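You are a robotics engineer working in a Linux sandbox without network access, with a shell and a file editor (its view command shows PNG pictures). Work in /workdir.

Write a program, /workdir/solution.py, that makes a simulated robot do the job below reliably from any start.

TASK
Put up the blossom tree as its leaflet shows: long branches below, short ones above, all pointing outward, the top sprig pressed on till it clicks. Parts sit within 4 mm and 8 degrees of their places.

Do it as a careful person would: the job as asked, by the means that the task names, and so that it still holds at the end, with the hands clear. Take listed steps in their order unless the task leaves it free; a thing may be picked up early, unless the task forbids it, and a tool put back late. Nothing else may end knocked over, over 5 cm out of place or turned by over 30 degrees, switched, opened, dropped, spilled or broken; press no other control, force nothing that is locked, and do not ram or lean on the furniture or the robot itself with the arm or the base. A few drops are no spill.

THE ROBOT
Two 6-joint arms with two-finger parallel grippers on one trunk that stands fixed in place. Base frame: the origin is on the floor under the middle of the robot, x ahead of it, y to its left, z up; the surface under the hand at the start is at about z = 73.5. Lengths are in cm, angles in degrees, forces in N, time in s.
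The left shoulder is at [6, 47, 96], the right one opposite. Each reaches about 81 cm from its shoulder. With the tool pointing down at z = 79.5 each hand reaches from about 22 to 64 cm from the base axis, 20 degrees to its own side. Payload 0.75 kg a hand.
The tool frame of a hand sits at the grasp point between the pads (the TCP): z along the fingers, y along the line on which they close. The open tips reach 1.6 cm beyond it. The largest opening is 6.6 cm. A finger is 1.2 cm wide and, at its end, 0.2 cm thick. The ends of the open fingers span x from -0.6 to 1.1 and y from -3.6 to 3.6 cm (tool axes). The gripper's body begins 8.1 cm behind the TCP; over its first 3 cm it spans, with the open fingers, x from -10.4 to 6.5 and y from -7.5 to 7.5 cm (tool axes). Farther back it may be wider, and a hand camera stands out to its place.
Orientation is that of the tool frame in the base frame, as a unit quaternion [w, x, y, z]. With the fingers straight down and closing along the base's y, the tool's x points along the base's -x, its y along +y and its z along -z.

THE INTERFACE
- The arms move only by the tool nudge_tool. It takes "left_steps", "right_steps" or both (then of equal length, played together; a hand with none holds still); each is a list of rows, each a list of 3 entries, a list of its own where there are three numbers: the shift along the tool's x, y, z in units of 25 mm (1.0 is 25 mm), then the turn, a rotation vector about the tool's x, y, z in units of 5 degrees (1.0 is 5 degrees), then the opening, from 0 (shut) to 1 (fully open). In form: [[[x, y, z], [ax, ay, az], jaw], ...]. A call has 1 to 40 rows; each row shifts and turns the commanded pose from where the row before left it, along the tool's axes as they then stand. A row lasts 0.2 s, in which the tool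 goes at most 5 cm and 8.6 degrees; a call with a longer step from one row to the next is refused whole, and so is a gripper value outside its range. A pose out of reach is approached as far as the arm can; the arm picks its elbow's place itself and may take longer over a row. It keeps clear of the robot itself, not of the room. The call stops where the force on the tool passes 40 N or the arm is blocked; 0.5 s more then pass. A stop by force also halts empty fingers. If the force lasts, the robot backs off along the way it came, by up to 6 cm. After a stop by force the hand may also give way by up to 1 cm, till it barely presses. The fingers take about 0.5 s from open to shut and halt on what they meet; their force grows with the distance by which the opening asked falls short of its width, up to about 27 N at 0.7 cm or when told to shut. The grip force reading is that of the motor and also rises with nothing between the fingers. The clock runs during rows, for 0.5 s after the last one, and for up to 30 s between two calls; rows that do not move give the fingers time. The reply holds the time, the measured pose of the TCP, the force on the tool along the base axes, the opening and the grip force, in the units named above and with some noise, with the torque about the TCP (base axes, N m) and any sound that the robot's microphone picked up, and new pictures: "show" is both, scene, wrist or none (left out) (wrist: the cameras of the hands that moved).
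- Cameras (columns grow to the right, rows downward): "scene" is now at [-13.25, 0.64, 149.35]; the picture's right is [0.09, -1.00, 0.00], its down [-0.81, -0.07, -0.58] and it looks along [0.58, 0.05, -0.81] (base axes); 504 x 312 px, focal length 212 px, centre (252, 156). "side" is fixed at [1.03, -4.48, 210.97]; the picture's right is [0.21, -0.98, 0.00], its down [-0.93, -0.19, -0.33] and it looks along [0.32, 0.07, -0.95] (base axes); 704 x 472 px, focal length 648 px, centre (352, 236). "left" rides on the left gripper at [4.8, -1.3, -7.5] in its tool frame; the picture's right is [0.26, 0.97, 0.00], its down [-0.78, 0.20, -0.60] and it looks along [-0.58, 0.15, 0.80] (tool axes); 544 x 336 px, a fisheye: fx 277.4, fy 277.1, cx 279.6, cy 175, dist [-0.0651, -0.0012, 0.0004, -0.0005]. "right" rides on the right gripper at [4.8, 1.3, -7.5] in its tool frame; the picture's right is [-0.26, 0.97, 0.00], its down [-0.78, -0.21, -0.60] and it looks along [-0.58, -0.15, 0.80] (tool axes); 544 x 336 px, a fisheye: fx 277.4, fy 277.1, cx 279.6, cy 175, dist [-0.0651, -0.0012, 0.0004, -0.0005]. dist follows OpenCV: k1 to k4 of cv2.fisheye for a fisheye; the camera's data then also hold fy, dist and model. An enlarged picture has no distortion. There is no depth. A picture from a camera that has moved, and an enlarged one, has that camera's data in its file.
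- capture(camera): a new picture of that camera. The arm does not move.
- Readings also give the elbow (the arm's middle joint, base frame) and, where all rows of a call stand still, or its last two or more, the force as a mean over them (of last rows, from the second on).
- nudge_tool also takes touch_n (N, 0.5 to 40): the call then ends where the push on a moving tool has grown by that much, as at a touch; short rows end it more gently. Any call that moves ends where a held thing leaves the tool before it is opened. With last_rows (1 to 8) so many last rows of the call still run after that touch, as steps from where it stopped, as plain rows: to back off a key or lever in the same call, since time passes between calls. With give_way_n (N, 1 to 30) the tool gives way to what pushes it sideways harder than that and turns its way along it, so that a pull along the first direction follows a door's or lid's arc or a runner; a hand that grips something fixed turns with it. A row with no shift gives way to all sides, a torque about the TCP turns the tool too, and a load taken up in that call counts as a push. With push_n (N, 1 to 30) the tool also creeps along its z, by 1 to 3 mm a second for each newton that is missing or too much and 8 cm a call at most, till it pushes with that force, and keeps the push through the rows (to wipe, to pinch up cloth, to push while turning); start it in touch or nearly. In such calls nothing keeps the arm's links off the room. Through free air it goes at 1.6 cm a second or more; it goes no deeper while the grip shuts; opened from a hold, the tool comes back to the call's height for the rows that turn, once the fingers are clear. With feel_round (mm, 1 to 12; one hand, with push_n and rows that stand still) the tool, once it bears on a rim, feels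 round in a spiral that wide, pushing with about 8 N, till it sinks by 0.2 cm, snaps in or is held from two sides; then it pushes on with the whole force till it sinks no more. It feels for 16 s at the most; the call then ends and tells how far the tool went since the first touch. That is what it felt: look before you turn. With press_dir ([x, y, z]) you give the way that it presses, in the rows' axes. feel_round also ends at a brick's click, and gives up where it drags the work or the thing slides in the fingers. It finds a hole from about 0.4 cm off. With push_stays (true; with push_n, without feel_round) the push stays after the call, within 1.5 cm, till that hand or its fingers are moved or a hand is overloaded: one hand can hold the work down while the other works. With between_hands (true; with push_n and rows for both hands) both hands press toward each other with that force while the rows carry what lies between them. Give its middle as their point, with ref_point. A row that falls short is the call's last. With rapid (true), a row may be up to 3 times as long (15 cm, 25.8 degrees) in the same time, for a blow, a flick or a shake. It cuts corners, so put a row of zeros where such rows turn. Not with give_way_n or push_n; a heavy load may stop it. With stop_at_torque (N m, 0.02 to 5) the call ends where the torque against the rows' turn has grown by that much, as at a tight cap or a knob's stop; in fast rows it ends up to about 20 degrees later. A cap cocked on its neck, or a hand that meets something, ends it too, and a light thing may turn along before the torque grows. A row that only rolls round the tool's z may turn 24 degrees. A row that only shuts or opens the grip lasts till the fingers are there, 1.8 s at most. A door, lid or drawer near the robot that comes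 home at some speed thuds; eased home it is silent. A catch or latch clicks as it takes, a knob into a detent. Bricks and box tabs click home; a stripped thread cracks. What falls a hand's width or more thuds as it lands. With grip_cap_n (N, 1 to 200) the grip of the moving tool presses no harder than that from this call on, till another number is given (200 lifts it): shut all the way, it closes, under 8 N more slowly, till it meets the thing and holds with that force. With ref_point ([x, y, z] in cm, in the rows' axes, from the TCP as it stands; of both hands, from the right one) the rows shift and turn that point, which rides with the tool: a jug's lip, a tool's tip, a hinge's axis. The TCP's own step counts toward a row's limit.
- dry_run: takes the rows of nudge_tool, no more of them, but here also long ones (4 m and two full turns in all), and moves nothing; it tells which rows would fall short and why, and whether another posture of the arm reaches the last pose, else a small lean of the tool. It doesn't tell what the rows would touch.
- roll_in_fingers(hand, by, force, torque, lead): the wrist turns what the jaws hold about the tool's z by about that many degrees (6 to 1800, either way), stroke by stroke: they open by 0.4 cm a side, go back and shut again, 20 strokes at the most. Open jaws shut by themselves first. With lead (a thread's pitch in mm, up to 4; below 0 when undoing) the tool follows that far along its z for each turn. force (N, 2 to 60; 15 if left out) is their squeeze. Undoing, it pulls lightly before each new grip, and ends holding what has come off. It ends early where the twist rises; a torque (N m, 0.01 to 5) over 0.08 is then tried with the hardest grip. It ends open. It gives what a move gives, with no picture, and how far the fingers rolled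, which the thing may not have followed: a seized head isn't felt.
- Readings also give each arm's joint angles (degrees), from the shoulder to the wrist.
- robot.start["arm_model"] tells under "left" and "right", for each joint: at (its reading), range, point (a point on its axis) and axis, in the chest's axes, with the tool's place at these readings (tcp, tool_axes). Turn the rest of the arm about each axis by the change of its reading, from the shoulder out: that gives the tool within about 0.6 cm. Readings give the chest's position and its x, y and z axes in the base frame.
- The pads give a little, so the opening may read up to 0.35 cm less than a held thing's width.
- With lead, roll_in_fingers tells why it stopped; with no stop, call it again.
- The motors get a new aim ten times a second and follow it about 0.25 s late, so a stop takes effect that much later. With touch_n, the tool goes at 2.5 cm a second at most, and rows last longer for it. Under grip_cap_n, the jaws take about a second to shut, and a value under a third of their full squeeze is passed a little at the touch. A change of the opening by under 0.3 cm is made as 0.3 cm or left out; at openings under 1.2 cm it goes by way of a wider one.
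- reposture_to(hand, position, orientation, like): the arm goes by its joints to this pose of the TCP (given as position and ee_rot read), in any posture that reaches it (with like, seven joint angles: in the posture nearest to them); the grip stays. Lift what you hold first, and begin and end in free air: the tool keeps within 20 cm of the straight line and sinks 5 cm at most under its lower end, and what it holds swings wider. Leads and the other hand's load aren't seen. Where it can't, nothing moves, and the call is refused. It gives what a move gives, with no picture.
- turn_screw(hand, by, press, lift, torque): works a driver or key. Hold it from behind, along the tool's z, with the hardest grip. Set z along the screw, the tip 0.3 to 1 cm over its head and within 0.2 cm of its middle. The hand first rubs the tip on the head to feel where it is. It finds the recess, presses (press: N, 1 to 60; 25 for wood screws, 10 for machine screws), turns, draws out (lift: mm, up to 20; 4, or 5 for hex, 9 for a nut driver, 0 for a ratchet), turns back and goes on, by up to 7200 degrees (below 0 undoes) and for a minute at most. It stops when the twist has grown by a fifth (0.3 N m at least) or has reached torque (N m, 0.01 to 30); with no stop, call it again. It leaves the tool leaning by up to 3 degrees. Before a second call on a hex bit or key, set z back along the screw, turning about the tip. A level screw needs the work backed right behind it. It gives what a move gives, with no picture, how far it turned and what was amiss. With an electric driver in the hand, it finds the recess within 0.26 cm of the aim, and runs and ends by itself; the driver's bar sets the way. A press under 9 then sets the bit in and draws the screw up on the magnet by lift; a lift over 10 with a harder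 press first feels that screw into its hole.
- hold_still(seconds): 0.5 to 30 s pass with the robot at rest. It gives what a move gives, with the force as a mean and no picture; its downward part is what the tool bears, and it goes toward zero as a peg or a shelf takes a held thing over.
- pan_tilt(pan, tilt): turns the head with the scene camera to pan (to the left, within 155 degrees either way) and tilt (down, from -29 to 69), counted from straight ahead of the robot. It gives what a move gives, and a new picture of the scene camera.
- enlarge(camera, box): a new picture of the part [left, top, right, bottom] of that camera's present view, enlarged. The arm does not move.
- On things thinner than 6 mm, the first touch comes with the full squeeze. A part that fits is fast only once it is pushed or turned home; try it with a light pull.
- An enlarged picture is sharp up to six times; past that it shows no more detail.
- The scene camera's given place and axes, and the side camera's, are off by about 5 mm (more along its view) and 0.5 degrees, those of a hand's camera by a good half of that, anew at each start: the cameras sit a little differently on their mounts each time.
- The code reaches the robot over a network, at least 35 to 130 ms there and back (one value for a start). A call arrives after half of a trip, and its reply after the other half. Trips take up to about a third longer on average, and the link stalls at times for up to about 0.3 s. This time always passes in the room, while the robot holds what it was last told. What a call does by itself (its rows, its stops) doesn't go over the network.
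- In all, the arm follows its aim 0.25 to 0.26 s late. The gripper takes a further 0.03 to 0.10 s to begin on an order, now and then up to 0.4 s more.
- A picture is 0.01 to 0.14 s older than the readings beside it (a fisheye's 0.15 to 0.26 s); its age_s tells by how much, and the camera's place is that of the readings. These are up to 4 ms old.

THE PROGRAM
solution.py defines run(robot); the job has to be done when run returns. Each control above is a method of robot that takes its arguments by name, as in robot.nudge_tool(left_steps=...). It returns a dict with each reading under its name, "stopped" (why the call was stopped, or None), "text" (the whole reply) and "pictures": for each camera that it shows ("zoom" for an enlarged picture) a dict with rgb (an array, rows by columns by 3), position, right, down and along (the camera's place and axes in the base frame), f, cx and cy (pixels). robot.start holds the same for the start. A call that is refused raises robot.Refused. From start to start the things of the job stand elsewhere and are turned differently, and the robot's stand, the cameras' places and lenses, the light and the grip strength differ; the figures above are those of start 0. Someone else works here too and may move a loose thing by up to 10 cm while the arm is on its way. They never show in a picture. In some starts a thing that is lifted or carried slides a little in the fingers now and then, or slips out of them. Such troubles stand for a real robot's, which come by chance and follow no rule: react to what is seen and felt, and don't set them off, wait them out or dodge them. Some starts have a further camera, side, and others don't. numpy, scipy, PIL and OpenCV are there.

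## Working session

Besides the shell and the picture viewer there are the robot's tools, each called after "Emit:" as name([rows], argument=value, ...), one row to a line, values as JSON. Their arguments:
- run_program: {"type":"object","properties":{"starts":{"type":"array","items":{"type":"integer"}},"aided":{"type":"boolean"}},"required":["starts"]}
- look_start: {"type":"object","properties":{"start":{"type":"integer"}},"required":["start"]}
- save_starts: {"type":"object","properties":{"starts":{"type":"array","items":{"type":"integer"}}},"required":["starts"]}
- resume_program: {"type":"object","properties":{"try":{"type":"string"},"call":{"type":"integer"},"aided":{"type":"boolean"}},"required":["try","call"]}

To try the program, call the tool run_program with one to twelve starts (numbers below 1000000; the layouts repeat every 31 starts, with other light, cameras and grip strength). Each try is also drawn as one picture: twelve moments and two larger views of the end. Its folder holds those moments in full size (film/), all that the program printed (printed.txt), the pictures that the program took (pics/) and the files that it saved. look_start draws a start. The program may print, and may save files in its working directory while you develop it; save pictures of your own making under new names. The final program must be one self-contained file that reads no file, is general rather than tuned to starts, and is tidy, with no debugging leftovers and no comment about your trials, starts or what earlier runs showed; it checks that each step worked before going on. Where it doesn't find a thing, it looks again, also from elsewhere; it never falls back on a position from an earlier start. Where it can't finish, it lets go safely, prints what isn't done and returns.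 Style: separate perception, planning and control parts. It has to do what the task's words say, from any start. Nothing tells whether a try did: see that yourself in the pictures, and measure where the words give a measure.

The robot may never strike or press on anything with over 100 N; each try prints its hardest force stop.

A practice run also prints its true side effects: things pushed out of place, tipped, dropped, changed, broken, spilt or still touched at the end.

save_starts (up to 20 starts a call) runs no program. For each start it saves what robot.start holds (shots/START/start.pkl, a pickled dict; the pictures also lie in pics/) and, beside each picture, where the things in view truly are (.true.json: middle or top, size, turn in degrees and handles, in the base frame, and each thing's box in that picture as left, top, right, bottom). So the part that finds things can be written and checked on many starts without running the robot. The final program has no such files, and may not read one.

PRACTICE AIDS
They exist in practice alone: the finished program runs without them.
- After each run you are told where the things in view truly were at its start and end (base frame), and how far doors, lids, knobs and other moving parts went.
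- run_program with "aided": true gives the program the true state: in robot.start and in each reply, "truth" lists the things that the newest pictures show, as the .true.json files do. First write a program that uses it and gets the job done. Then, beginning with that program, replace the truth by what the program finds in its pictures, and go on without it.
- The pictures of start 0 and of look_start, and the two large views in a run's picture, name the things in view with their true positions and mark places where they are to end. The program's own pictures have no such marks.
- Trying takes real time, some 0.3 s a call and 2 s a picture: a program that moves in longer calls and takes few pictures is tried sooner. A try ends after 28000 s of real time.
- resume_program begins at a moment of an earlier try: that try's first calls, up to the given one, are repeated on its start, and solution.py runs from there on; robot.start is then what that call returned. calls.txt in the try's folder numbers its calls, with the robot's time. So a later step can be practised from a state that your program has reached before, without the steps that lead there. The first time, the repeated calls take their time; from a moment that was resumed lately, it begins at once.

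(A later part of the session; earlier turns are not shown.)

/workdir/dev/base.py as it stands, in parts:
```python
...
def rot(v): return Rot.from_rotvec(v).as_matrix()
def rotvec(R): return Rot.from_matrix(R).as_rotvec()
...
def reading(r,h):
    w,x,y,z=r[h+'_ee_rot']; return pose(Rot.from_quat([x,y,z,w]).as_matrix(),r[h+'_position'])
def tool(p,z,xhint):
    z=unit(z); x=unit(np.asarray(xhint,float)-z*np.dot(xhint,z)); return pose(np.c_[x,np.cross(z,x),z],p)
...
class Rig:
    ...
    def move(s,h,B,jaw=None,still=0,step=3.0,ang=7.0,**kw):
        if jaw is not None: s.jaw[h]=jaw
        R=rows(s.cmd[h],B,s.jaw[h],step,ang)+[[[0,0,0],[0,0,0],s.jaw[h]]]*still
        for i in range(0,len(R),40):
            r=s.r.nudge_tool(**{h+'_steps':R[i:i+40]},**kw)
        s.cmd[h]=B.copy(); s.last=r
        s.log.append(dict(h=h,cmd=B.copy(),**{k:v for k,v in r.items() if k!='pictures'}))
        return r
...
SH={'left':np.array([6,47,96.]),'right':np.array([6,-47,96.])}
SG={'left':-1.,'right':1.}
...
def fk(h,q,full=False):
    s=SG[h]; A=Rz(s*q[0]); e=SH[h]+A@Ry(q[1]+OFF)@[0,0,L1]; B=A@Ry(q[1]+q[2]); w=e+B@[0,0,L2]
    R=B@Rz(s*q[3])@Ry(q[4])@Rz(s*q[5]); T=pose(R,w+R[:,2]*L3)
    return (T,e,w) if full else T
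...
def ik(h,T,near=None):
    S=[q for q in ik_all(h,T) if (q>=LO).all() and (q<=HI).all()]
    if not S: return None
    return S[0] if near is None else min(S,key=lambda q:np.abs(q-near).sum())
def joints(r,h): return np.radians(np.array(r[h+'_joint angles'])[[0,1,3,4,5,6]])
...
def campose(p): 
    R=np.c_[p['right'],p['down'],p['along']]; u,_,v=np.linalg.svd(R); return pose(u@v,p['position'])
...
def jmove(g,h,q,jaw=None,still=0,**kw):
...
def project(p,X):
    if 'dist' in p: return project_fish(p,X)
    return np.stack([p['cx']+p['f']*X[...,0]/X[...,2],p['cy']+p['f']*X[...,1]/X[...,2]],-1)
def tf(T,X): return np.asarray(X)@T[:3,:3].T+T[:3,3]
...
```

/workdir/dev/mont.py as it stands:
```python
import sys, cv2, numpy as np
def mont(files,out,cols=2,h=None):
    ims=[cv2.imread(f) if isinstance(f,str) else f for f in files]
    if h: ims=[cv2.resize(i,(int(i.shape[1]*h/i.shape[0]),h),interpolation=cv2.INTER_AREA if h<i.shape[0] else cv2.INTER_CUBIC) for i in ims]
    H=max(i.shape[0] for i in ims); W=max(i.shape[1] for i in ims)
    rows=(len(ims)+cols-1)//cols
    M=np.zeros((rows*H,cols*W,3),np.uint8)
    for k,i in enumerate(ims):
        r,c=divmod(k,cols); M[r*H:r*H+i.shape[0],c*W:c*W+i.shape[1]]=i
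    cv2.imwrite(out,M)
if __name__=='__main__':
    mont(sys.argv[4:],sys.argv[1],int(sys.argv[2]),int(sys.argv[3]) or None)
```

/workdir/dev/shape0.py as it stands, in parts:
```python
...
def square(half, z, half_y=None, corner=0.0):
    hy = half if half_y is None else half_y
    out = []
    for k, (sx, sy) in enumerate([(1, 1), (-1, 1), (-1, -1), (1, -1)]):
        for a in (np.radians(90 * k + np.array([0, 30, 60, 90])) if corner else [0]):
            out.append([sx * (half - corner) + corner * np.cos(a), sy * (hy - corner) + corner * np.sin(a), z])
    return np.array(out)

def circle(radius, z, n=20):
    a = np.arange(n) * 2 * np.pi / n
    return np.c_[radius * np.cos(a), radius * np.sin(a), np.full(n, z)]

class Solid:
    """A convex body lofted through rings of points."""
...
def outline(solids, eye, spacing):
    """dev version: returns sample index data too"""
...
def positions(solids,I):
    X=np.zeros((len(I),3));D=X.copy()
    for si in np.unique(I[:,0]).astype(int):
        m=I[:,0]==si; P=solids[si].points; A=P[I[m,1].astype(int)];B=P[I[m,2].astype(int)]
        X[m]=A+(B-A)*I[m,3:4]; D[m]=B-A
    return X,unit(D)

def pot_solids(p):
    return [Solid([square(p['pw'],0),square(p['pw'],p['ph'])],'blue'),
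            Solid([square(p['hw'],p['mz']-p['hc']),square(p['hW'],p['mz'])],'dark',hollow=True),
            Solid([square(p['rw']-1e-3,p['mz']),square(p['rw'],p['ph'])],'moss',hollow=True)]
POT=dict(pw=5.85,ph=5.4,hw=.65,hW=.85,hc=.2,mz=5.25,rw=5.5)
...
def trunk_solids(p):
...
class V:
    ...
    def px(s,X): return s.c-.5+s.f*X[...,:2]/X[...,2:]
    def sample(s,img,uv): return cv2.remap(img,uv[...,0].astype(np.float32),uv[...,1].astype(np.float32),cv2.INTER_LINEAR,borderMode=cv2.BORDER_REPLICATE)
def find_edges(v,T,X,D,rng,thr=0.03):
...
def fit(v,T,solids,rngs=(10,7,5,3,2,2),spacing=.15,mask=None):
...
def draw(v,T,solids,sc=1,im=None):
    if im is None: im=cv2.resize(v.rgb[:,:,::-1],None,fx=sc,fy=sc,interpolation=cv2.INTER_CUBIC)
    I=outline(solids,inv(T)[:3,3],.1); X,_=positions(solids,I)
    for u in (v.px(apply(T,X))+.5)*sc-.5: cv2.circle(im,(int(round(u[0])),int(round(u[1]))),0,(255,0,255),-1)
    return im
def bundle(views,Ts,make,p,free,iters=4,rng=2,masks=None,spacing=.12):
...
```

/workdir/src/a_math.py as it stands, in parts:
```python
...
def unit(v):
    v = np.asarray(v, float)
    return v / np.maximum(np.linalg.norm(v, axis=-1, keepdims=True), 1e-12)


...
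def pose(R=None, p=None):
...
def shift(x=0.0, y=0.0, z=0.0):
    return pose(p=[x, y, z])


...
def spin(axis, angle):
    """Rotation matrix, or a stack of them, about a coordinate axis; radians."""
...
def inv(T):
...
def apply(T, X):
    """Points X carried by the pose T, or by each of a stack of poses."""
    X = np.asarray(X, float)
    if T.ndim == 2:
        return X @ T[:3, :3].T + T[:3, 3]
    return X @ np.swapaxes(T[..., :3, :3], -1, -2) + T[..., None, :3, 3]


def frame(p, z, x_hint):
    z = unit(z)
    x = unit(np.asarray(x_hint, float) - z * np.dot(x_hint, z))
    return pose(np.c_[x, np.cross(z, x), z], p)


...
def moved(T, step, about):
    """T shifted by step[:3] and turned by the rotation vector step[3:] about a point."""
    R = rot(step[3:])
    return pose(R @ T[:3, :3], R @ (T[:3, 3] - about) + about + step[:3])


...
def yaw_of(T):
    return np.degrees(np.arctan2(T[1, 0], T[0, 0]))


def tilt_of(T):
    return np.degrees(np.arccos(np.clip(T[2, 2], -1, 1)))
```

View /tmp/a.png

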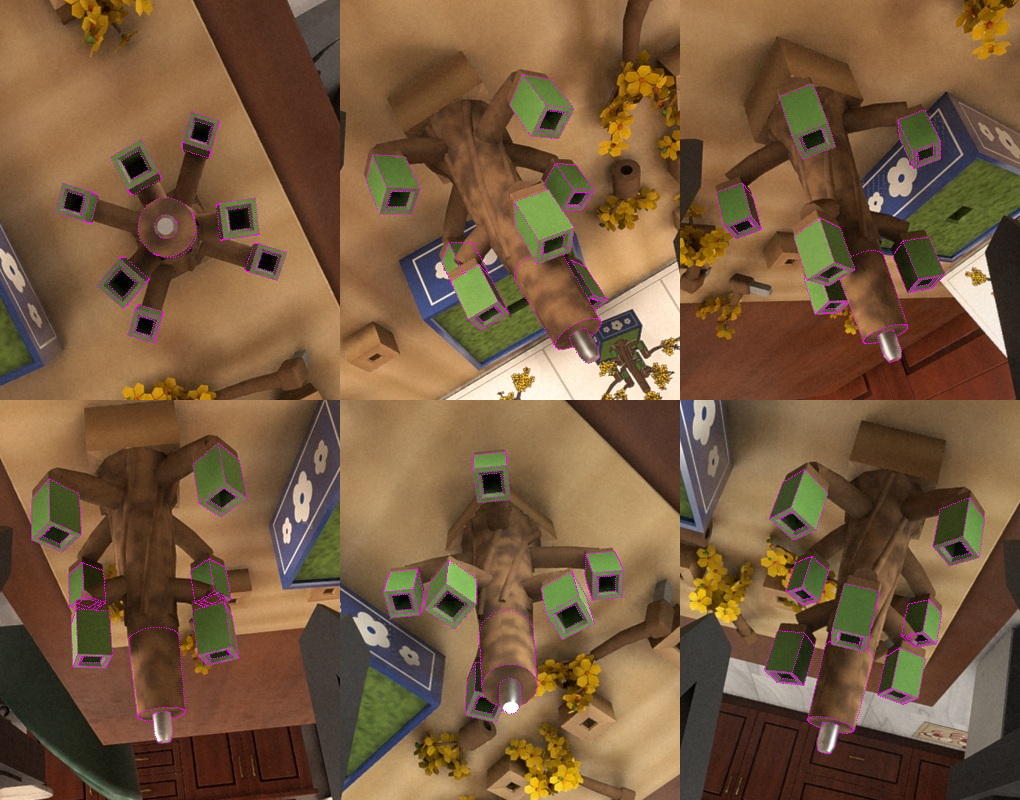

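```bash
cd /workdir/dev; cat >> shape0.py <<'E'
TRUNK=dict(sw=.728,sh=2.1,iw=.413,iW=.536,ic=.125,tr0=1.17,tr=1.05,tz=15.5,pr=.4,pr2=.28,pc=.31,top=16.7)
for k,(a,z) in enumerate(zip([45,135,225,315,0,110,-110],[8.3,7.5,8.5,7.7,12.7,13.5,13.1])): TRUNK.update({f'a{k}':a/10,f'r{k}':5.0 if k<4 else 2.9,f'z{k}':z})
def limb(path,radii,stuff='bark',**kw):
    path=np.array(path,float); d=unit(np.diff(path,axis=0)); t=unit(np.r_[d[:1],d[:-1]+d[1:],d[-1:]])
    rings=[apply(frame(p,z,[0,1,0.01]),circle(r,0,16)) for p,z,r in zip(path,t,radii)]
    return [Solid(rings[i:i+2],stuff,creases=False,**kw) for i in range(len(d))]
def branch_solids(p):
    c=p['kc']; ring=lambda z,i: square(p['kx']-i,z,p['ky']-i,c-i+1e-3)
    return [Solid([square(p['gt'],-p['gl']),square(p['gw'],p['gc']-p['gl']),square(p['gw'],0.0)],'grey'),
            Solid([ring(0,c*.95),ring(c*.134,c*.5),ring(c*.5,c*.134),ring(c,0),ring(p['kh']-c,0),ring(p['kh']-c*.5,c*.134),ring(p['kh']-c*.134,c*.5),ring(p['kh'],c*.95)],'bark',creases=False)]+limb([[0.2,0,p['z0']],[p['x1'],p['y1'],p['z1']],[p['x2'],p['y2'],p['z2']]],[p['r0'],p['r1'],p['r2']])
LONG=dict(gt=.25,gl=1.8,gw=.38,gc=.25,kc=.2,kx=.7,ky=.7,kh=2.0,z0=1.4,x1=2.8,y1=0,z1=1.9,x2=5.5,y2=0,z2=3.2,r0=.55,r1=.5,r2=.4)
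SHORT={**LONG,'x1':1.6,'x2':2.9,'z2':3.0}
def sprig_solids(p):
    return [Solid([circle(p['r0'],0,24),circle(p['r1'],p['h1'],24),circle(p['r2'],p['h2'],24)],'bark'),
            Solid([circle(p['hr']-1e-2,0.05,16),circle(p['hr'],0,16)],'dark',hollow=True)]
SPRIG=dict(r0=1.05,r1=1.0,h1=2.0,r2=.4,h2=2.9,hr=.45)
def yellow(v): return cv2.dilate(((v.L[...,1]-v.L[...,2]>.95)&(v.L[...,0]>v.L[...,1])).astype(np.float32),np.ones((5,5)))
E
cat > cal2.py <<'E'
from shape0 import *
import pickle
from scipy.optimize import least_squares
from mont import mont
A=pickle.load(open('v0.pkl','rb'))
def keys(p): return dict(t=[0,0,-p['gl']],b=[0,0,0],k=[0,0,p['kh']],m=[p['x1'],0,p['z1']],e=[p['x2'],0,p['z2']])
def seed(O,p0,groups):
    vv={i:V(A[i]['zoom']) for i in O}; K=['gl','kh','x1','z1','x2','z2']; T0={}
    for ids,c,yaw,tilt in groups:
        best=None
        for roll in range(-180,180,30):
            def r1(d):
                W=moved(pose(spin(2,np.radians(yaw))@spin(0,np.radians(roll)),c),d,np.array(c)); o=[(W[2,3]-75.8)*30,(tilt_of(W)-tilt)]
                for i in ids:
                    e=np.array([vv[i].px(apply(inv(vv[i].T)@W,keys(p0)[k]))-q for k,q in O[i].items()]); o+=list((e-.9*e.mean(0)).ravel())
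                return np.array(o)
            r=least_squares(r1,np.zeros(6))
            if best is None or r.cost<best[0]: best=(r.cost,moved(pose(spin(2,np.radians(yaw))@spin(0,np.radians(roll)),c),r.x,np.array(c)))
        for i in ids: T0[i]=inv(vv[i].T)@best[1]
    def res(x):
        p={**p0,**dict(zip(K,x[:6]))}; out=list((x[:6]-[p0[k] for k in K])*3)
        for k,(i,o) in enumerate(O.items()):
            d=x[6+6*k:12+6*k]; T=moved(T0[i],d,T0[i][:3,3])
            for kk,q in o.items(): out+=list(vv[i].px(apply(T,keys(p)[kk]))-q)
            out+=list(d*[1,1,8,20,20,20])
        return np.array(out)
    r=least_squares(res,np.r_[[p0[k] for k in K],np.zeros(6*len(O))]); print(r.x[:6],np.abs(r.fun).max())
    return {**p0,**dict(zip(K,r.x[:6]))},list(vv.values()),[moved(T0[i],r.x[6+6*k:12+6*k],T0[i][:3,3]) for k,i in enumerate(O)]
O={14:dict(t=(95,275),b=(118,318),k=(145,372),m=(205,331),e=(275,323)),13:dict(t=(174,181),k=(156,265),b=(168,213),m=(224,281),e=(276,314)),
15:dict(t=(181,375),k=(240,406),e=(258,301),m=(240,341)),19:dict(t=(120,200),b=(126,237),k=(133,288),m=(204,285),e=(270,297))}
ims=[];out={}
for name,O,p0,G in (('long',O,LONG,[((13,14,15),[37,24,75.8],93,49),((19,),[49,26,75.8],-64,55)]),
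   ('short',{37:dict(t=(124,387),b=(189,394),k=(241,395),m=(251,354),e=(280,330)),40:dict(t=(260,470),b=(290,422),k=(317,380),m=(284,342),e=(279,307))},SHORT,[((37,),[62,-22,75.8],-51,133),((40,),[44,-18,75.8],-63,127)])):
    if name=='short': p0={**out['long'][0],**{k:SHORT[k] for k in('x1','x2','z1','z2')}}
    p,vs,Ts=seed(O,p0,G); M=[yellow(v) for v in vs]
    free=[k for k in p if k not in('y1','y2','gl')]
    for rng in(7,4,2): p=bundle(vs,Ts,branch_solids,p,free,3,rng,M,.06)
    out[name]=(p,list(O),Ts)
    ims+=[draw(v,T,branch_solids(p))[int(u[1])-110:int(u[1])+110,max(0,int(u[0])-120):int(u[0])+120] for v,T in zip(vs,Ts) for u in [v.px(apply(T,[1.5,0,1]))]]
pickle.dump(out,open('branch_fit.pkl','wb'))
mont(ims,'/tmp/a.png',3,330)
E
python3 cal2.py | grep -v inl | tail -8
```

```text
[1.74073461 2.30920731 2.75421707 2.13971244 5.06589507 3.03462225] 5.17829974927281
{'gt': 0.355, 'gl': 1.741, 'gw': 0.389, 'gc': 0.316, 'kc': 0.298, 'kx': 0.666, 'ky': 0.665, 'kh': 2.067, 'z0': 1.515, 'x1': 2.507, 'y1': 0.0, 'z1': 1.755, 'x2': 4.649, 'y2': 0.0, 'z2': 2.517, 'r0': 0.515, 'r1': 0.466, 'r2': 0.374}
{'gt': 0.367, 'gl': 1.741, 'gw': 0.391, 'gc': 0.403, 'kc': 0.302, 'kx': 0.675, 'ky': 0.675, 'kh': 2.097, 'z0': 1.53, 'x1': 2.563, 'y1': 0.0, 'z1': 1.752, 'x2': 4.761, 'y2': 0.0, 'z2': 2.508, 'r0': 0.522, 'r1': 0.473, 'r2': 0.381}
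{'gt': 0.374, 'gl': 1.741, 'gw': 0.392, 'gc': 0.344, 'kc': 0.303, 'kx': 0.681, 'ky': 0.679, 'kh': 2.12, 'z0': 1.55, 'x1': 2.552, 'y1': 0.0, 'z1': 1.757, 'x2': 4.814, 'y2': 0.0, 'z2': 2.524, 'r0': 0.529, 'r1': 0.479, 'r2': 0.385}
[2.19114834 2.02005338 1.72274269 1.9661415  2.6501964  2.7798507 ] 2.6163012950368056
{'gt': 0.235, 'gl': 2.191, 'gw': 0.436, 'gc': 0.146, 'kc': 0.322, 'kx': 0.763, 'ky': 0.753, 'kh': 2.364, 'z0': 1.598, 'x1': 1.753, 'y1': 0.0, 'z1': 2.077, 'x2': 2.954, 'y2': 0.0, 'z2': 2.838, 'r0': 0.595, 'r1': 0.53, 'r2': 0.423}
{'gt': 0.298, 'gl': 2.191, 'gw': 0.441, 'gc': 0.258, 'kc': 0.35, 'kx': 0.775, 'ky': 0.772, 'kh': 2.423, 'z0': 1.666, 'x1': 1.755, 'y1': 0.0, 'z1': 2.092, 'x2': 2.987, 'y2': 0.0, 'z2': 2.876, 'r0': 0.604, 'r1': 0.535, 'r2': 0.44}
{'gt': 0.301, 'gl': 2.191, 'gw': 0.442, 'gc': 0.262, 'kc': 0.347, 'kx': 0.775, 'ky': 0.772, 'kh': 2.414, 'z0': 1.669, 'x1': 1.737, 'y1': 0.0, 'z1': 2.086, 'x2': 2.984, 'y2': 0.0, 'z2': 2.882, 'r0': 0.61, 'r1': 0.532, 'r2': 0.447}
```

View /tmp/a.png

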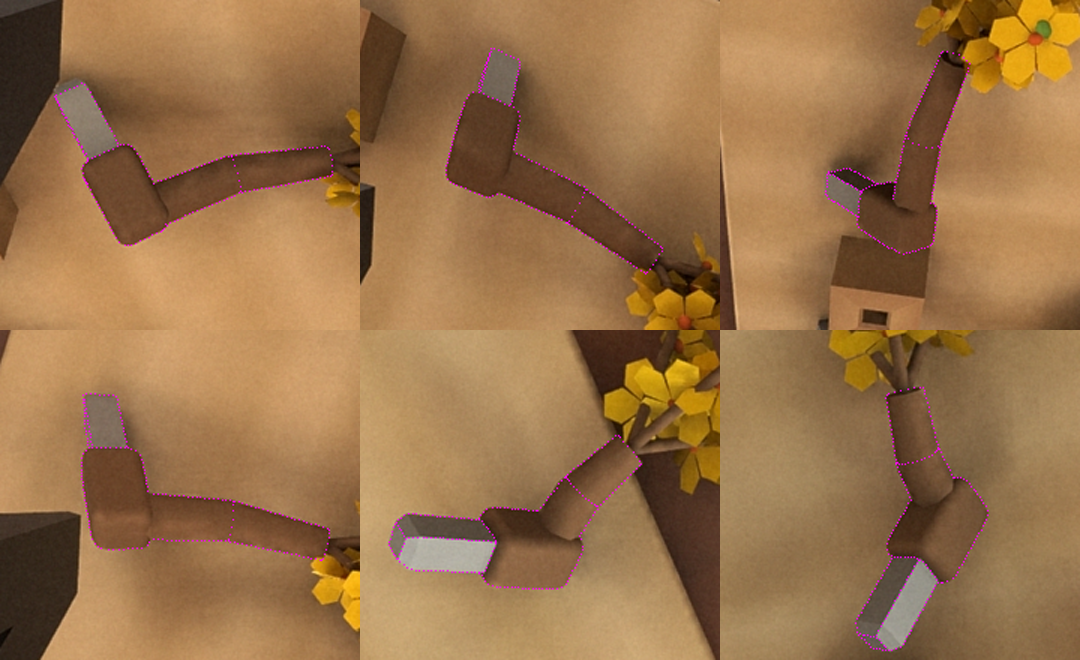

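```bash
cd /workdir; cat > solution.py <<'E'
import sys,os; sys.path.insert(0,'/workdir/dev')
import numpy as np, pickle, time
from base import *
def run(robot):
    g=Rig(robot); t0=time.time(); V=[]
    side=robot.start['pictures']['side']
    def zoom(cam,box,name):
        r=robot.enlarge(camera=cam,box=[int(b) for b in box]); z=r['pictures']['zoom']
        V.append(dict(h=cam,name=name,zoom=z,box=box,read=g.log[-1])); print(len(V)-1,cam,name,box,z['f'],z['cx'],z['cy'],z['rgb'].shape,g.last['left_grip_width'],g.last['right_grip_width'],round(time.time()-t0))
    park={h:ik(h,tool([30,-SG[h]*45,108],[0,0,-1],[-1,0,0])) for h in SH}
    for h in SH:
        jmove(g,h,ik(h,tool([42,-SG[h]*14,100],[0.1,0.1*SG[h],-1],[-1,0,0])))
    for h in SH:
        for jaw in (1,0.6,0.35,0):
            g.move(h,g.cmd[h],jaw,still=4)
            zoom(h,[110,0,446,336] if jaw>.5 else [180,60,380,260],f'jaw{jaw}')
    zoom('left',[0,0,544,336],'full')
    zoom('left',[0,0,200,200],'corner')
    jmove(g,'right',park['right'],1)
    h='left'; z=unit([0.7,-0.7,0]); p=np.array([45,5,108.])
    for jaw,x in ((1,[0,0,1]),(0,[0,0,1]),(0,np.cross(z,[0,0,1])),(1,[0,0,-1])):
        T=tool(p,z,x); q=ik(h,T,joints(g.last,h)); print(np.degrees(q))
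        jmove(g,h,q,jaw,still=3)
        uv=project(side,tf(inv(campose(side)),p-z*10)); w=100
        zoom('side',[uv[0]-w*1.4,uv[1]-w,uv[0]+w*1.4,uv[1]+w],'gripper')
        uv=project(side,tf(inv(campose(side)),p-z*3)); w=45
        zoom('side',[uv[0]-w*1.4,uv[1]-w,uv[0]+w*1.4,uv[1]+w],'fingers')
    pickle.dump(V,open('views.pkl','wb')); pickle.dump(g.log,open('log.pkl','wb'))
E
```

```text
(no output)
```

Emit:
run_program(starts=[1])

```text
start 1: the program ran to its end; ended at 35 s after 33 calls; force stops 0; side effects: none; picture: runs/005_start1/film.png
truly, at the start (base frame, cm): blue glazed pot middle [54.0, -4.1, 77.1], turned -107.0 degrees; tree trunk middle [34.8, -12.1, 79.8], turned -85.0 degrees; long branch middle [36.2, 18.9, 78.8], turned 88.0 degrees; long branch middle [45.4, 18.6, 78.8], turned 88.0 degrees; long branch middle [54.6, 18.4, 78.8], turned 88.0 degrees; long branch middle [63.8, 18.1, 78.8], turned 88.0 degrees; short branch middle [63.9, -21.6, 76.4], turned 143.0 degrees; short branch middle [38.0, -26.0, 75.5], turned 97.0 degrees; short branch middle [53.6, -19.2, 76.3], turned -93.0 degrees; top sprig middle [43.2, -11.5, 75.5], turned -108.0 degrees; blossom tree work board middle [61.1, -1.7, 75.4], turned -92.0 degrees
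truly, at the end (base frame, cm): blue glazed pot middle [54.0, -4.1, 77.1], turned -107.0 degrees; tree trunk middle [34.8, -12.1, 79.8], turned -85.0 degrees; long branch middle [36.2, 18.9, 78.8], turned 88.0 degrees; long branch middle [45.4, 18.6, 78.8], turned 88.0 degrees; long branch middle [54.6, 18.4, 78.8], turned 88.0 degrees; long branch middle [63.8, 18.1, 78.8], turned 88.0 degrees; short branch middle [63.9, -21.6, 76.4], turned 143.0 degrees; short branch middle [38.0, -26.0, 75.5], turned 97.0 degrees; short branch middle [53.6, -19.2, 76.3], turned -93.0 degrees; top sprig middle [43.2, -11.5, 75.5], turned -108.0 degrees; blossom tree work board middle [61.1, -1.7, 75.4], turned -92.0 degrees; blossom tree leaflet middle [81.0, -2.3, 87.7], turned -92.0 degrees
 336] 294.5 275.9 289.3 (544, 544, 3) 3.99 6.61 5
2 left jaw0.35 [180, 60, 380, 260] 659.9 270.5 317.0 (544, 544, 3) 2.31 6.61 7
3 left jaw0 [180, 60, 380, 260] 659.9 270.5 317.0 (544, 544, 3) 0.0 6.61 8
4 right jaw1 [110, 0, 446, 336] 294.5 275.9 289.3 (544, 544, 3) 0.0 6.61 10
5 right jaw0.6 [110, 0, 446, 336] 294.5 275.9 289.3 (544, 544, 3) 0.0 3.99 11
6 right jaw0.35 [180, 60, 380, 260] 659.9 270.5 317.0 (544, 544, 3) 0.0 2.31 13
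7 right jaw0 [180, 60, 380, 260] 659.9 270.5 317.0 (544, 544, 3) 0.0 0.0 15
8 left full [0, 0, 544, 336] 126.8 271.8 271.8 (544, 544, 3) 0.0 0.0 15
9 left corner [0, 0, 200, 200] 234.5 502.7 502.7 (544, 544, 3) 0.0 0.0 16
[ 48.25713297  11.86228901 110.65353196   6.04343951 -32.66072793
 174.90665021]
10 side gripper [np.float64(152.47712717072733), np.float64(141.88714712236597), np.float64(432.47712717072733), np.float64(341.88714712236595)] 1154.5 493.6 224.2 (472, 704, 3) 6.54 6.61 21
11 side fingers [np.float64(266.4448894155397), np.float64(164.09915665362658), np.float64(392.4448894155397), np.float64(254.09915665362658)] 2565.5 472.6 377.6 (472, 704, 3) 6.54 6.61 21
[ 48.25713297  11.86228901 110.65353196   6.04343951 -32.66072793
 174.90665021]
12 side gripper [np.float64(152.47712717072733), np.float64(141.88714712236597), np.float64(432.47712717072733), np.float64(341.88714712236595)] 1154.5 493.6 224.2 (472, 704, 3) 0.0 6.61 22
13 side fingers [np.float64(266.4448894155397), np.float64(164.09915665362658), np.float64(392.4448894155397), np.float64(254.09915665362658)] 2565.5 472.6 377.6 (472, 704, 3) 0.0 6.61 23
[ 48.25713297  11.86228901 110.65353196   6.04343951 -32.66072793
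  84.90665021]
14 side gripper [np.float64(152.47712717072733), np.float64(141.88714712236597), np.float64(432.47712717072733), np.float64(341.88714712236595)] 1154.5 493.6 224.2 (472, 704, 3) 0.0 6.61 26
15 side fingers [np.float64(266.4448894155397), np.float64(164.09915665362658), np.float64(392.4448894155397), np.float64(254.09915665362658)] 2565.5 472.6 377.6 (472, 704, 3) 0.0 6.61 26
[ 48.25713297  11.86228901 110.65353196   6.04343951 -32.66072793
  -5.09334979]
16 side gripper [np.float64(152.47712717072733), np.float64(141.88714712236597), np.float64(432.47712717072733), np.float64(341.88714712236595)] 1154.5 493.6 224.2 (472, 704, 3) 6.54 6.61 28
17 side fingers [np.float64(266.4448894155397), np.float64(164.09915665362658), np.float64(392.4448894155397), np.float64(254.09915665362658)] 2565.5 472.6 377.6 (472, 704, 3) 6.54 6.61 29
```

```bash
cd /workdir; cp runs/005_start1/views.pkl dev/v1.pkl; python3 - <<'E'
import pickle,cv2,sys
sys.path.insert(0,'dev'); sys.path.insert(0,'src')
from mont import mont
from base import *
V=pickle.load(open('dev/v1.pkl','rb'))
def im(i,k='zoom'):
    a=V[i][k]['rgb'][:,:,::-1].copy(); cv2.putText(a,str(i),(5,25),0,.8,(0,0,255),2); return a
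mont([im(i) for i in (0,2,3,4,6,8)],'/tmp/a.png',3,400)
# rectify side views onto tool plane
out=[]
for i,ax in ((10,1),(14,0),(16,1),(11,1),(13,1),(15,0)):
    z=V[i]['zoom']; T=reading(V[i]['read'],'left'); big=V[i]['name']=='gripper'
    s=20 if big else 40; W=480;H=520
    a=(np.arange(W)-W/2)/s; b=3-np.arange(H)/s
    X=np.zeros((H,W,3)); X[...,ax]=a[None]; X[...,2]=b[:,None]
    uv=project(z,tf(inv(campose(z))@T,X.reshape(-1,3))).reshape(H,W,2).astype(np.float32)
    o=cv2.remap((255*(z['rgb'][:,:,::-1]/255.)**.6).astype(np.uint8),uv[...,0],uv[...,1],cv2.INTER_LINEAR)
    st=2 if big else 1
    for u in range(-12,13,st):
        for w in range(-22,4,st): cv2.circle(o,(int(W/2+u*s),int((3-w)*s)),2 if u==0 or w==0 else 1,(0,0,255) if u==0 or w==0 else (0,255,255),-1)
    cv2.putText(o,f"{i} {'xy'[ax]}",(5,25),0,.8,(0,0,255),2); out.append(o)
mont(out,'/tmp/b.png',3)
E
```

```text
(no output)
```

View /tmp/a.png

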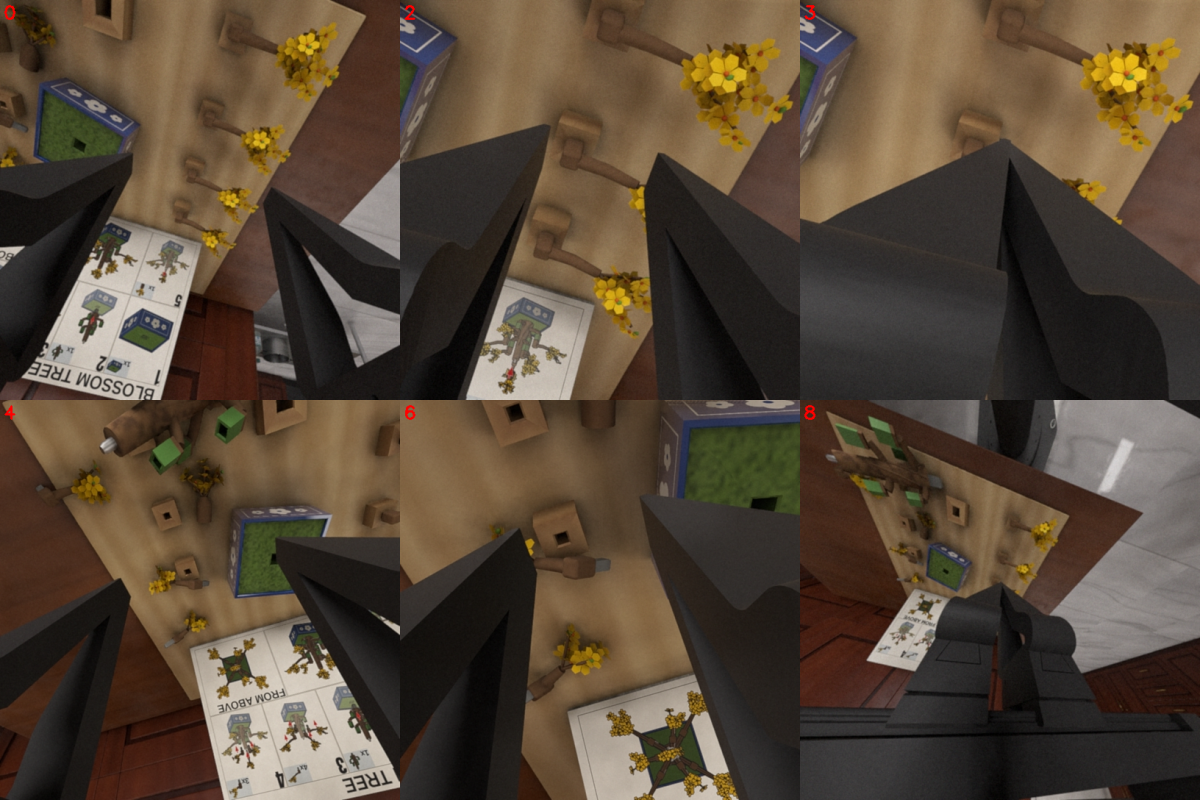

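View /tmp/b.png

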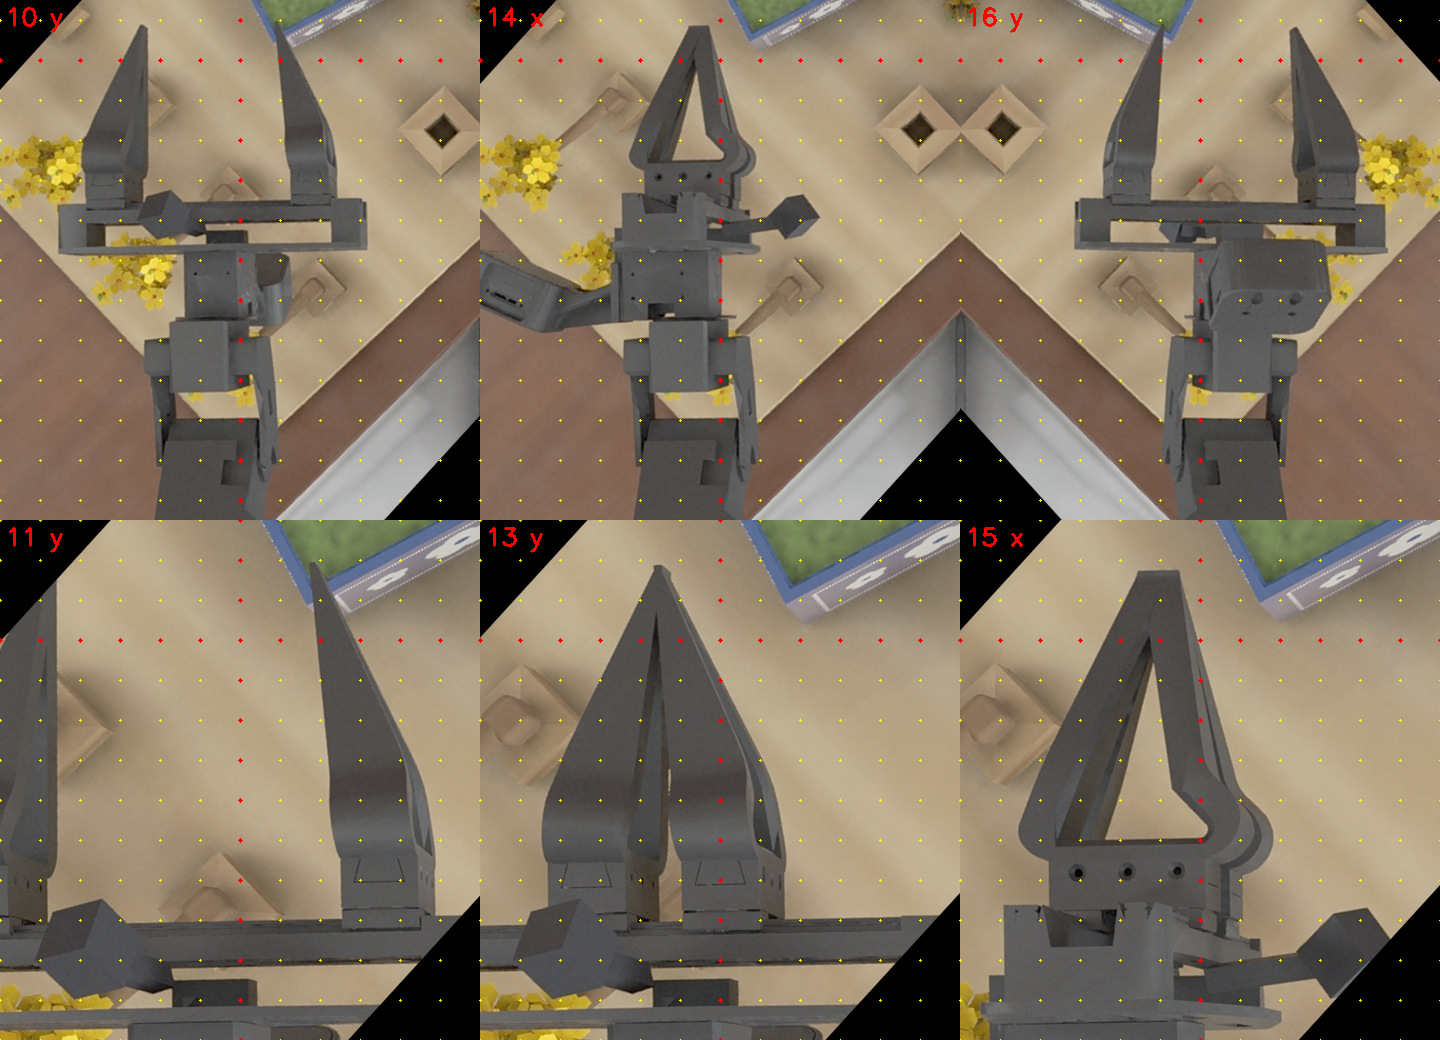

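```bash
cd /workdir/dev; cat > cal3.py <<'E'
from shape0 import *
import base as B, pickle
from scipy.optimize import least_squares
np.set_printoptions(precision=2,suppress=True,linewidth=160)
A=pickle.load(open('v0.pkl','rb')); ids,Ts,p=pickle.load(open('trunk_fit.pkl','rb'))
S=trunk_solids(TRUNK); W=pose(spin(2,np.radians(-89)),[38.6,3,74.55]); D={'left':[],'right':[]}
for i,T in zip(ids,Ts):
    v=V(A[i]['zoom']); T=pose(T[:3,:3],apply(T,[0,0,16.7])*1.031)@shift(0,0,-16.7); T=fit(v,T,S,(4,3,2,2))[0]
    h=A[i]['h']; R=B.reading(A[i]['read'],h); M=inv(R)@v.T; C=W@inv(T); q=B.ik(h,R,B.joints(A[i]['read'],h))
    Tt=C@inv(M); dq=np.degrees(B.ik(h,Tt,q)-q)
    print(i,h,np.degrees(q).round(),'dq',dq,'dp',Tt[:3,3]-R[:3,3],'dw',np.degrees(rotvec(Tt[:3,:3]@R[:3,:3].T)))
    D[h].append((q,M,C))
pickle.dump(D,open('armdata0.pkl','wb'))
for h in D:
    def res(x):
        o=[]
        for q,M,C in D[h]:
            P=B.fk(h,q+x[:6])@M@pose(rot(x[9:12]),x[6:9]); Cw=moved(C,x[12:18],W[:3,3])
            o+=list((apply(P,[0,0,9])-apply(Cw,[0,0,9]))/.1)+list(np.degrees(rotvec(P[:3,:3]@Cw[:3,:3].T))/.3)
        return np.r_[o,x[6:9]/.2,x[9:12]/.005,x[12:15]/.05,x[15:18]/.008]
    r=least_squares(res,np.zeros(18)); print(h,np.degrees(r.x[:6]),r.x[6:9],np.degrees(r.x[9:12])); print(r.fun[:-12].reshape(-1,6)*[.1,.1,.1,.3,.3,.3])
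E
python3 cal3.py
```

```text
0 left [45. 31. 56. 21. 85. 90.] dq [-1.49 -1.11  2.3   3.25 -1.34  0.1 ] dp [0.12 0.36 0.2 ] dw [-2.37  2.26  1.98]
1 left [60. 32. 60. -1. 88. 45.] dq [-1.4  -0.42  0.79  2.93 -0.76  0.64] dp [ 0.17  0.14 -0.03] dw [-1.84  2.32  2.15]
2 left [55. 24. 73.  0. 82. -3.] dq [-1.12  0.16 -0.16  2.74 -0.35  0.93] dp [ 0.12 -0.17 -0.02] dw [-1.88  2.04  2.37]
3 left [ 49.  27.  68.  -0.  83. -58.] dq [-0.7  -0.03  0.17  2.6  -0.68  1.38] dp [-0.11 -0.33 -0.04] dw [-2.12  1.64  2.34]
4 left [  49.   36.   52.   -4.   87. -110.] dq [-0.56 -0.99  1.89  2.59 -1.63  1.55] dp [-0.35 -0.17 -0.1 ] dw [-2.4   1.53  1.95]
5 left [ 78.  34.  70. -33.  87.  42.] dq [-1.27 -0.39  0.4   2.77 -0.63  0.94] dp [ 0.16  0.33 -0.38] dw [-1.58  2.32  2.43]
6 left [ 66.   8. 117. -43.  34.  20.] dq [-1.1  -0.04 -0.26  3.18 -0.34  0.64] dp [ 0.22  0.23 -0.12] dw [-1.98  2.42  3.24]
7 left [ 36.  13. 108.  36.  41. -99.] dq [-0.62 -0.18 -0.01  2.45 -0.52  1.71] dp [ 0.43 -0.14  0.47] dw [-2.05  1.57  3.6 ]
8 left [  33.   23.   91.   35.   54. -144.] dq [-0.48 -0.74  1.02  2.8  -1.17  1.33] dp [ 0.12 -0.15  0.53] dw [-2.23  1.4   3.37]
22 right [ 50.  38.  44.  17.  83. 109.] dq [-0.04 -1.28  2.32  0.55 -1.93 -1.07] dp [-0.13  0.02  0.11] dw [ 1.09 -0.44  0.43]
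23 right [62. 39. 47.  1. 86. 61.] dq [ 0.12 -0.81  1.6   0.46 -1.64 -0.54] dp [-0.22  0.16 -0.04] dw [ 0.93 -0.06  0.64]
24 right [58. 35. 54.  2. 89.  2.] dq [ 0.14 -0.78  1.48  0.45 -1.49 -0.54] dp [-0.25  0.14 -0.04] dw [ 0.91 -0.07  0.64]
25 right [ 54.  37.  51.  -2.  89. -56.] dq [ 0.08 -1.06  1.96  0.39 -1.77 -0.56] dp [-0.21  0.08 -0.04] dw [ 0.9  -0.22  0.7 ]
26 right [  52.   39.   47.   -2.   79. -125.] dq [ 0.07 -1.32  2.46  0.28 -2.05 -0.52] dp [-0.21  0.02  0.02] dw [ 0.8  -0.44  0.66]
27 right [ 77.  39.  59. -28.  82.  58.] dq [ 0.24 -0.12  0.5   0.48 -0.69 -0.35] dp [-0.36  0.16 -0.23] dw [0.17 0.49 0.8 ]
28 right [ 66.  15. 105. -30.  35.  19.] dq [ 0.42 -0.44  0.83 -0.43 -0.68  0.53] dp [-0.42  0.01 -0.02] dw [ 0.35 -0.1   0.49]
29 right [ 44.  18. 101.  30.  37. -91.] dq [ 0.03 -0.86  1.41  0.5  -1.69 -0.73] dp [-0.04 -0.21  0.12] dw [ 0.56 -1.04 -0.34]
30 right [  39.   32.   74.   30.   61. -125.] dq [-0.13 -1.18  2.04  0.66 -2.16 -1.2 ] dp [ 0.02 -0.16  0.13] dw [ 0.95 -1.19 -0.32]
left [-0.9  -0.28  0.37  2.69 -0.42  1.23] [0.04 0.26 0.27] [0.2  0.08 0.05]
[[-0.02 -0.04  0.    0.02 -0.07  0.  ]
 [ 0.01 -0.02  0.01 -0.01 -0.02  0.01]
 [ 0.    0.01 -0.   -0.04  0.01  0.01]
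 [ 0.02 -0.    0.03  0.    0.03 -0.  ]
 [ 0.02 -0.03  0.05  0.02  0.04  0.01]
 [ 0.03 -0.04  0.   -0.01 -0.05  0.02]
 [-0.01  0.05 -0.06  0.06 -0.07  0.02]
 [-0.03  0.   -0.03 -0.04  0.02 -0.03]
 [ 0.01  0.02 -0.   -0.09  0.09 -0.06]]
right [-0.17 -0.04  0.41  0.75 -0.92 -1.1 ] [ 0.02  0.11 -0.16] [ 0.08 -0.04 -0.03]
[[ 0.01  0.04  0.01  0.09 -0.05 -0.02]
 [ 0.02  0.    0.04 -0.03 -0.01  0.03]
 [ 0.02  0.    0.02  0.01 -0.04 -0.  ]
 [-0.01  0.03  0.03 -0.01 -0.02 -0.01]
 [ 0.02  0.02  0.03  0.07 -0.01  0.01]
 [ 0.04 -0.    0.01  0.04 -0.05 -0.  ]
 [ 0.02 -0.05 -0.09 -0.03 -0.02 -0.05]
 [-0.02  0.   -0.05 -0.   -0.02  0.  ]
 [-0.03  0.04 -0.02 -0.02  0.17  0.11]]
```

```bash
cd /workdir/dev; cat >> cal3.py <<'E'
    for i,a in enumerate(A):
        if a['h']==h:
            v=V(a['zoom']); R=B.reading(a['read'],h); q=B.ik(h,R,B.joints(a['read'],h)); a['cam']=B.fk(h,q+r.x[:6])@inv(R)@v.T@pose(rot(r.x[9:12]),r.x[6:9])
pickle.dump(A,open('v0c.pkl','wb'))
E
python3 cal3.py >/dev/null; cat >> shape0.py <<'E'
def multi(views,W,make,p,free,rngs=(8,5,3,2,2),masks=None,spacing=.08,soft=(.04,.0015),fixW=False):
    """world pose + shape from calibrated views; per-view camera slack"""
    p=dict(p); E=[np.eye(4) for v in views]
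    for rng in rngs:
      for it in range(2):
        S=make(p); Sd=[make({**p,k:p[k]+1e-3}) for k in free]; n0=6+len(free); N=n0+6*len(views)
        H=np.zeros((N,N)); b=np.zeros(N); c=W[:3,3]; rs=[]
        for i,v in enumerate(views):
            C=v.T@E[i]; T=inv(C)@W
            I=outline(S,inv(T)[:3,3],spacing); X,D=positions(S,I)
            if len(X)==0: continue
            e,n,ok=find_edges(v,T,X,D,rng)
            if masks is not None: ok&=v.sample(masks[i],e[None])[0]<.2
            Xc=apply(T,X); r=((v.px(Xc)-e)*n).sum(1); g=v.f/Xc[:,2:]*np.c_[n,-(n*Xc[:,:2]).sum(1)/Xc[:,2]]; gw=g@C[:3,:3].T
            J=np.zeros((len(X),N)); J[:,:6]=np.c_[gw,np.cross(apply(W,X)-c,gw)]
            for k,s in enumerate(Sd): J[:,6+k]=((apply(T,positions(s,I)[0])-Xc)*g).sum(1)/1e-3
            sl=slice(n0+6*i,n0+6*i+6); J[:,sl]=-np.c_[g,np.cross(Xc,g)]
            w=.3*ok/(1+(r/(rng*.35))**2)**2; H+=(J.T*w)@J; b+=(J.T*w)@r; rs.append(np.mean(ok&(np.abs(r)<.8)))
            pr=np.r_[[soft[0]**-2]*3,[soft[1]**-2]*3]; H[sl,sl]+=np.diag(pr); b[sl]+=pr*np.r_[E[i][:3,3],rotvec(E[i][:3,:3])]
        st=-np.linalg.solve(H+np.diag(np.r_[[1e9 if fixW else 10]*6,[30]*len(free),[1]*(N-n0)]),b); W=moved(W,st[:6],c)
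        for k,s in zip(free,st[6:]): p[k]+=s
        for i in range(len(views)): s=st[n0+6*i:n0+6*i+6]; E[i]=E[i]@pose(rot(s[3:]),s[:3])
    print(np.round(rs,2),{k:round(float(p[k]),3) for k in free},'at',W[:3,3].round(2),round(yaw_of(W),1),round(tilt_of(W),1))
    return W,p,E
def views0(ids):
    import pickle
    A=pickle.load(open('/workdir/dev/v0c.pkl','rb')); out=[]
    for i in ids: v=V(A[i]['zoom']); v.T=A[i]['cam']; out.append(v)
    return out
def blockers(v):
    dark=((v.lin.max(2)<85)&(np.abs(v.L[...,0]-v.L[...,2])<.22)).astype(np.uint8)
    dark=cv2.dilate(cv2.morphologyEx(dark,cv2.MORPH_OPEN,np.ones((15,15))),np.ones((7,7)))
    return np.maximum(yellow(v),dark)
def crop(v,W,S,c,half,out=300):
    T=inv(v.T)@W; u=v.px(apply(T,c)); r=half*v.f/apply(T,c)[2]; im=draw(v,T,S,2)
    return cv2.warpAffine(im,np.array([[out/4/r,0,out/2-u[0]*out/2/r],[0,out/4/r,out/2-u[1]*out/2/r]]),(out,out))
E
cat > cal4.py <<'E'
from shape0 import *
import pickle
from mont import mont
F=pickle.load(open('branch_fit.pkl','rb')); ims=[]; out={}
def ray(v,uv,z):
    d=v.T[:3,:3]@np.r_[(np.array(uv)-v.c+.5)/v.f,1]; return v.T[:3,3]+d*(z-v.T[2,3])/d[2]
ps=F['short'][0]; s=.7/ps['kx']; ps={k:x*s for k,x in ps.items()}
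pl=F['long'][0]; s2=.7/pl['kx']; pl={k:x*s2 for k,x in pl.items()}; pl.update({k:ps[k] for k in('gt','gl','gw','gc')})
for name,p,sc,k,ids in (('long',pl,s2,0,[14,13,15]),('long',pl,s2,3,[19,20,21]),('short',ps,s,0,[37,38,39]),('short',ps,s,1,[40,41,42])):
    vs=views0(ids); T=F[name][2][k]; W=vs[0].T@pose(T[:3,:3],T[:3,3]*sc); M=[blockers(v) for v in vs]
    W,_,_=multi(vs,W,branch_solids,p,[],(12,8,5),M)
    W,q,_=multi(vs,W,branch_solids,p,[k for k in p if k not in('y1','y2')],(5,3,2,2),M); out[name,k]=(W,q,ids)
vs=views0([9,10,11,31,32,33,2,3]); M=[blockers(v) for v in vs]
W,p,_=multi(vs,pose(spin(2,np.radians(177)),[54.2,.1,74.4]),pot_solids,POT,list(POT),(8,5,3,2),M,.15); out['pot']=(W,p)
ims+=[crop(vs[i],W,pot_solids(p),[0,0,5.4],r) for i,r in((3,2),(4,2),(4,8))]
vs=views0([12,20,21,19,31,22,6]); M=[blockers(v) for v in vs]
a=ray(vs[0],(443,207),75.45); b=ray(vs[0],(305,272),75.45)
W,p,_=multi(vs,frame(a,b-a,[0,0,1]),sprig_solids,SPRIG,list(SPRIG),(10,8,5,3,2),M); out['sprig']=(W,p)
ims+=[crop(vs[i],W,sprig_solids(p),[0,0,1.5],2.5) for i in(0,6)]
def holder(p): return [Solid([square(p['w'],0),square(p['w'],p['h'])],'wood'),Solid([square(p['i']-1e-3,p['h']-p['d']-.01),square(p['i'],p['h']-p['d'])],'dark',hollow=True)]
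for ids,uv in (([20,19,21],(131,208)),([37-2,36,41,22,0,2],None)):
    vs=views0(ids); M=[blockers(v) for v in vs]
    c=ray(vs[0],uv,77) if uv else ray(vs[4],(38,150),77)
    W,p,_=multi(vs,pose(spin(2,np.radians(1)),[c[0],c[1],74.4]),holder,dict(w=1.5,h=2.6,i=.45,d=0.),['w','h','i'],(12,8,5,3,2),M)
    ims+=[crop(vs[i],W,holder(p),[0,0,1.5],3) for i in(0,1)]
pickle.dump(out,open('fit0.pkl','wb')); mont(ims,'/tmp/a.png',5)
E
python3 cal4.py
```

```text
[0.92 0.87 0.91] {} at [35.65 22.4  76.14] 93.1 49.6
[0.92 0.89 0.92] {'gt': 0.291, 'gl': 2.0, 'gw': 0.404, 'gc': 0.295, 'kc': 0.313, 'kx': 0.705, 'ky': 0.709, 'kh': 2.195, 'z0': 1.611, 'x1': 2.593, 'z1': 1.806, 'x2': 4.988, 'z2': 2.606, 'r0': 0.548, 'r1': 0.497, 'r2': 0.4} at [35.68 22.34 76.02] 93.0 49.3
[0.84 0.85 0.75] {} at [50.44 27.1  76.01] -63.6 55.2
[0.83 0.87 0.83] {'gt': 0.279, 'gl': 1.999, 'gw': 0.403, 'gc': 0.249, 'kc': 0.306, 'kx': 0.703, 'ky': 0.703, 'kh': 2.202, 'z0': 1.592, 'x1': 2.716, 'z1': 1.827, 'x2': 4.983, 'z2': 2.61, 'r0': 0.523, 'r1': 0.477, 'r2': 0.4} at [50.46 27.1  75.91] -63.7 54.9
[0.9  0.76 0.89] {} at [ 62.31 -20.47  76.59] -50.0 132.9
[0.91 0.83 0.93] {'gt': 0.276, 'gl': 1.999, 'gw': 0.403, 'gc': 0.238, 'kc': 0.312, 'kx': 0.708, 'ky': 0.695, 'kh': 2.205, 'z0': 1.577, 'x1': 1.488, 'z1': 1.829, 'x2': 2.741, 'z2': 2.599, 'r0': 0.502, 'r1': 0.491, 'r2': 0.4} at [ 62.33 -20.42  76.48] -50.5 133.2
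[0.87 0.87 0.89] {} at [ 44.28 -16.98  76.59] -62.1 125.8
[0.89 0.93 0.88] {'gt': 0.277, 'gl': 2.003, 'gw': 0.404, 'gc': 0.241, 'kc': 0.305, 'kx': 0.709, 'ky': 0.696, 'kh': 2.201, 'z0': 1.6, 'x1': 1.464, 'z1': 1.824, 'x2': 2.748, 'z2': 2.6, 'r0': 0.548, 'r1': 0.495, 'r2': 0.392} at [ 44.31 -16.93  76.46] -62.6 126.2
[0.77 0.9  0.81 0.77 0.75 0.77 0.48 0.3 ] {'pw': 5.815, 'ph': 5.086, 'hw': 0.815, 'hW': 0.816, 'hc': -0.001, 'mz': 4.6, 'rw': 5.416} at [54.13  0.14 74.77] 177.2 0.2
[0.81 0.39 0.69 0.48 0.83 0.68 0.7 ] {'r0': 1.049, 'r1': 1.039, 'h1': 2.222, 'r2': 0.392, 'h2': 2.994, 'hr': 0.443} at [51.14 12.21 75.67] 69.9 92.2
[0.89 0.86 0.83] {'w': 1.527, 'h': 2.194, 'i': 0.377} at [45.48 17.59 74.43] 1.0 0.4
[0.79 0.34 0.83 0.03 0.89 0.8 ] {'w': 1.517, 'h': 2.202, 'i': 0.37} at [ 45.88 -12.33  74.36] 1.3 0.1
```

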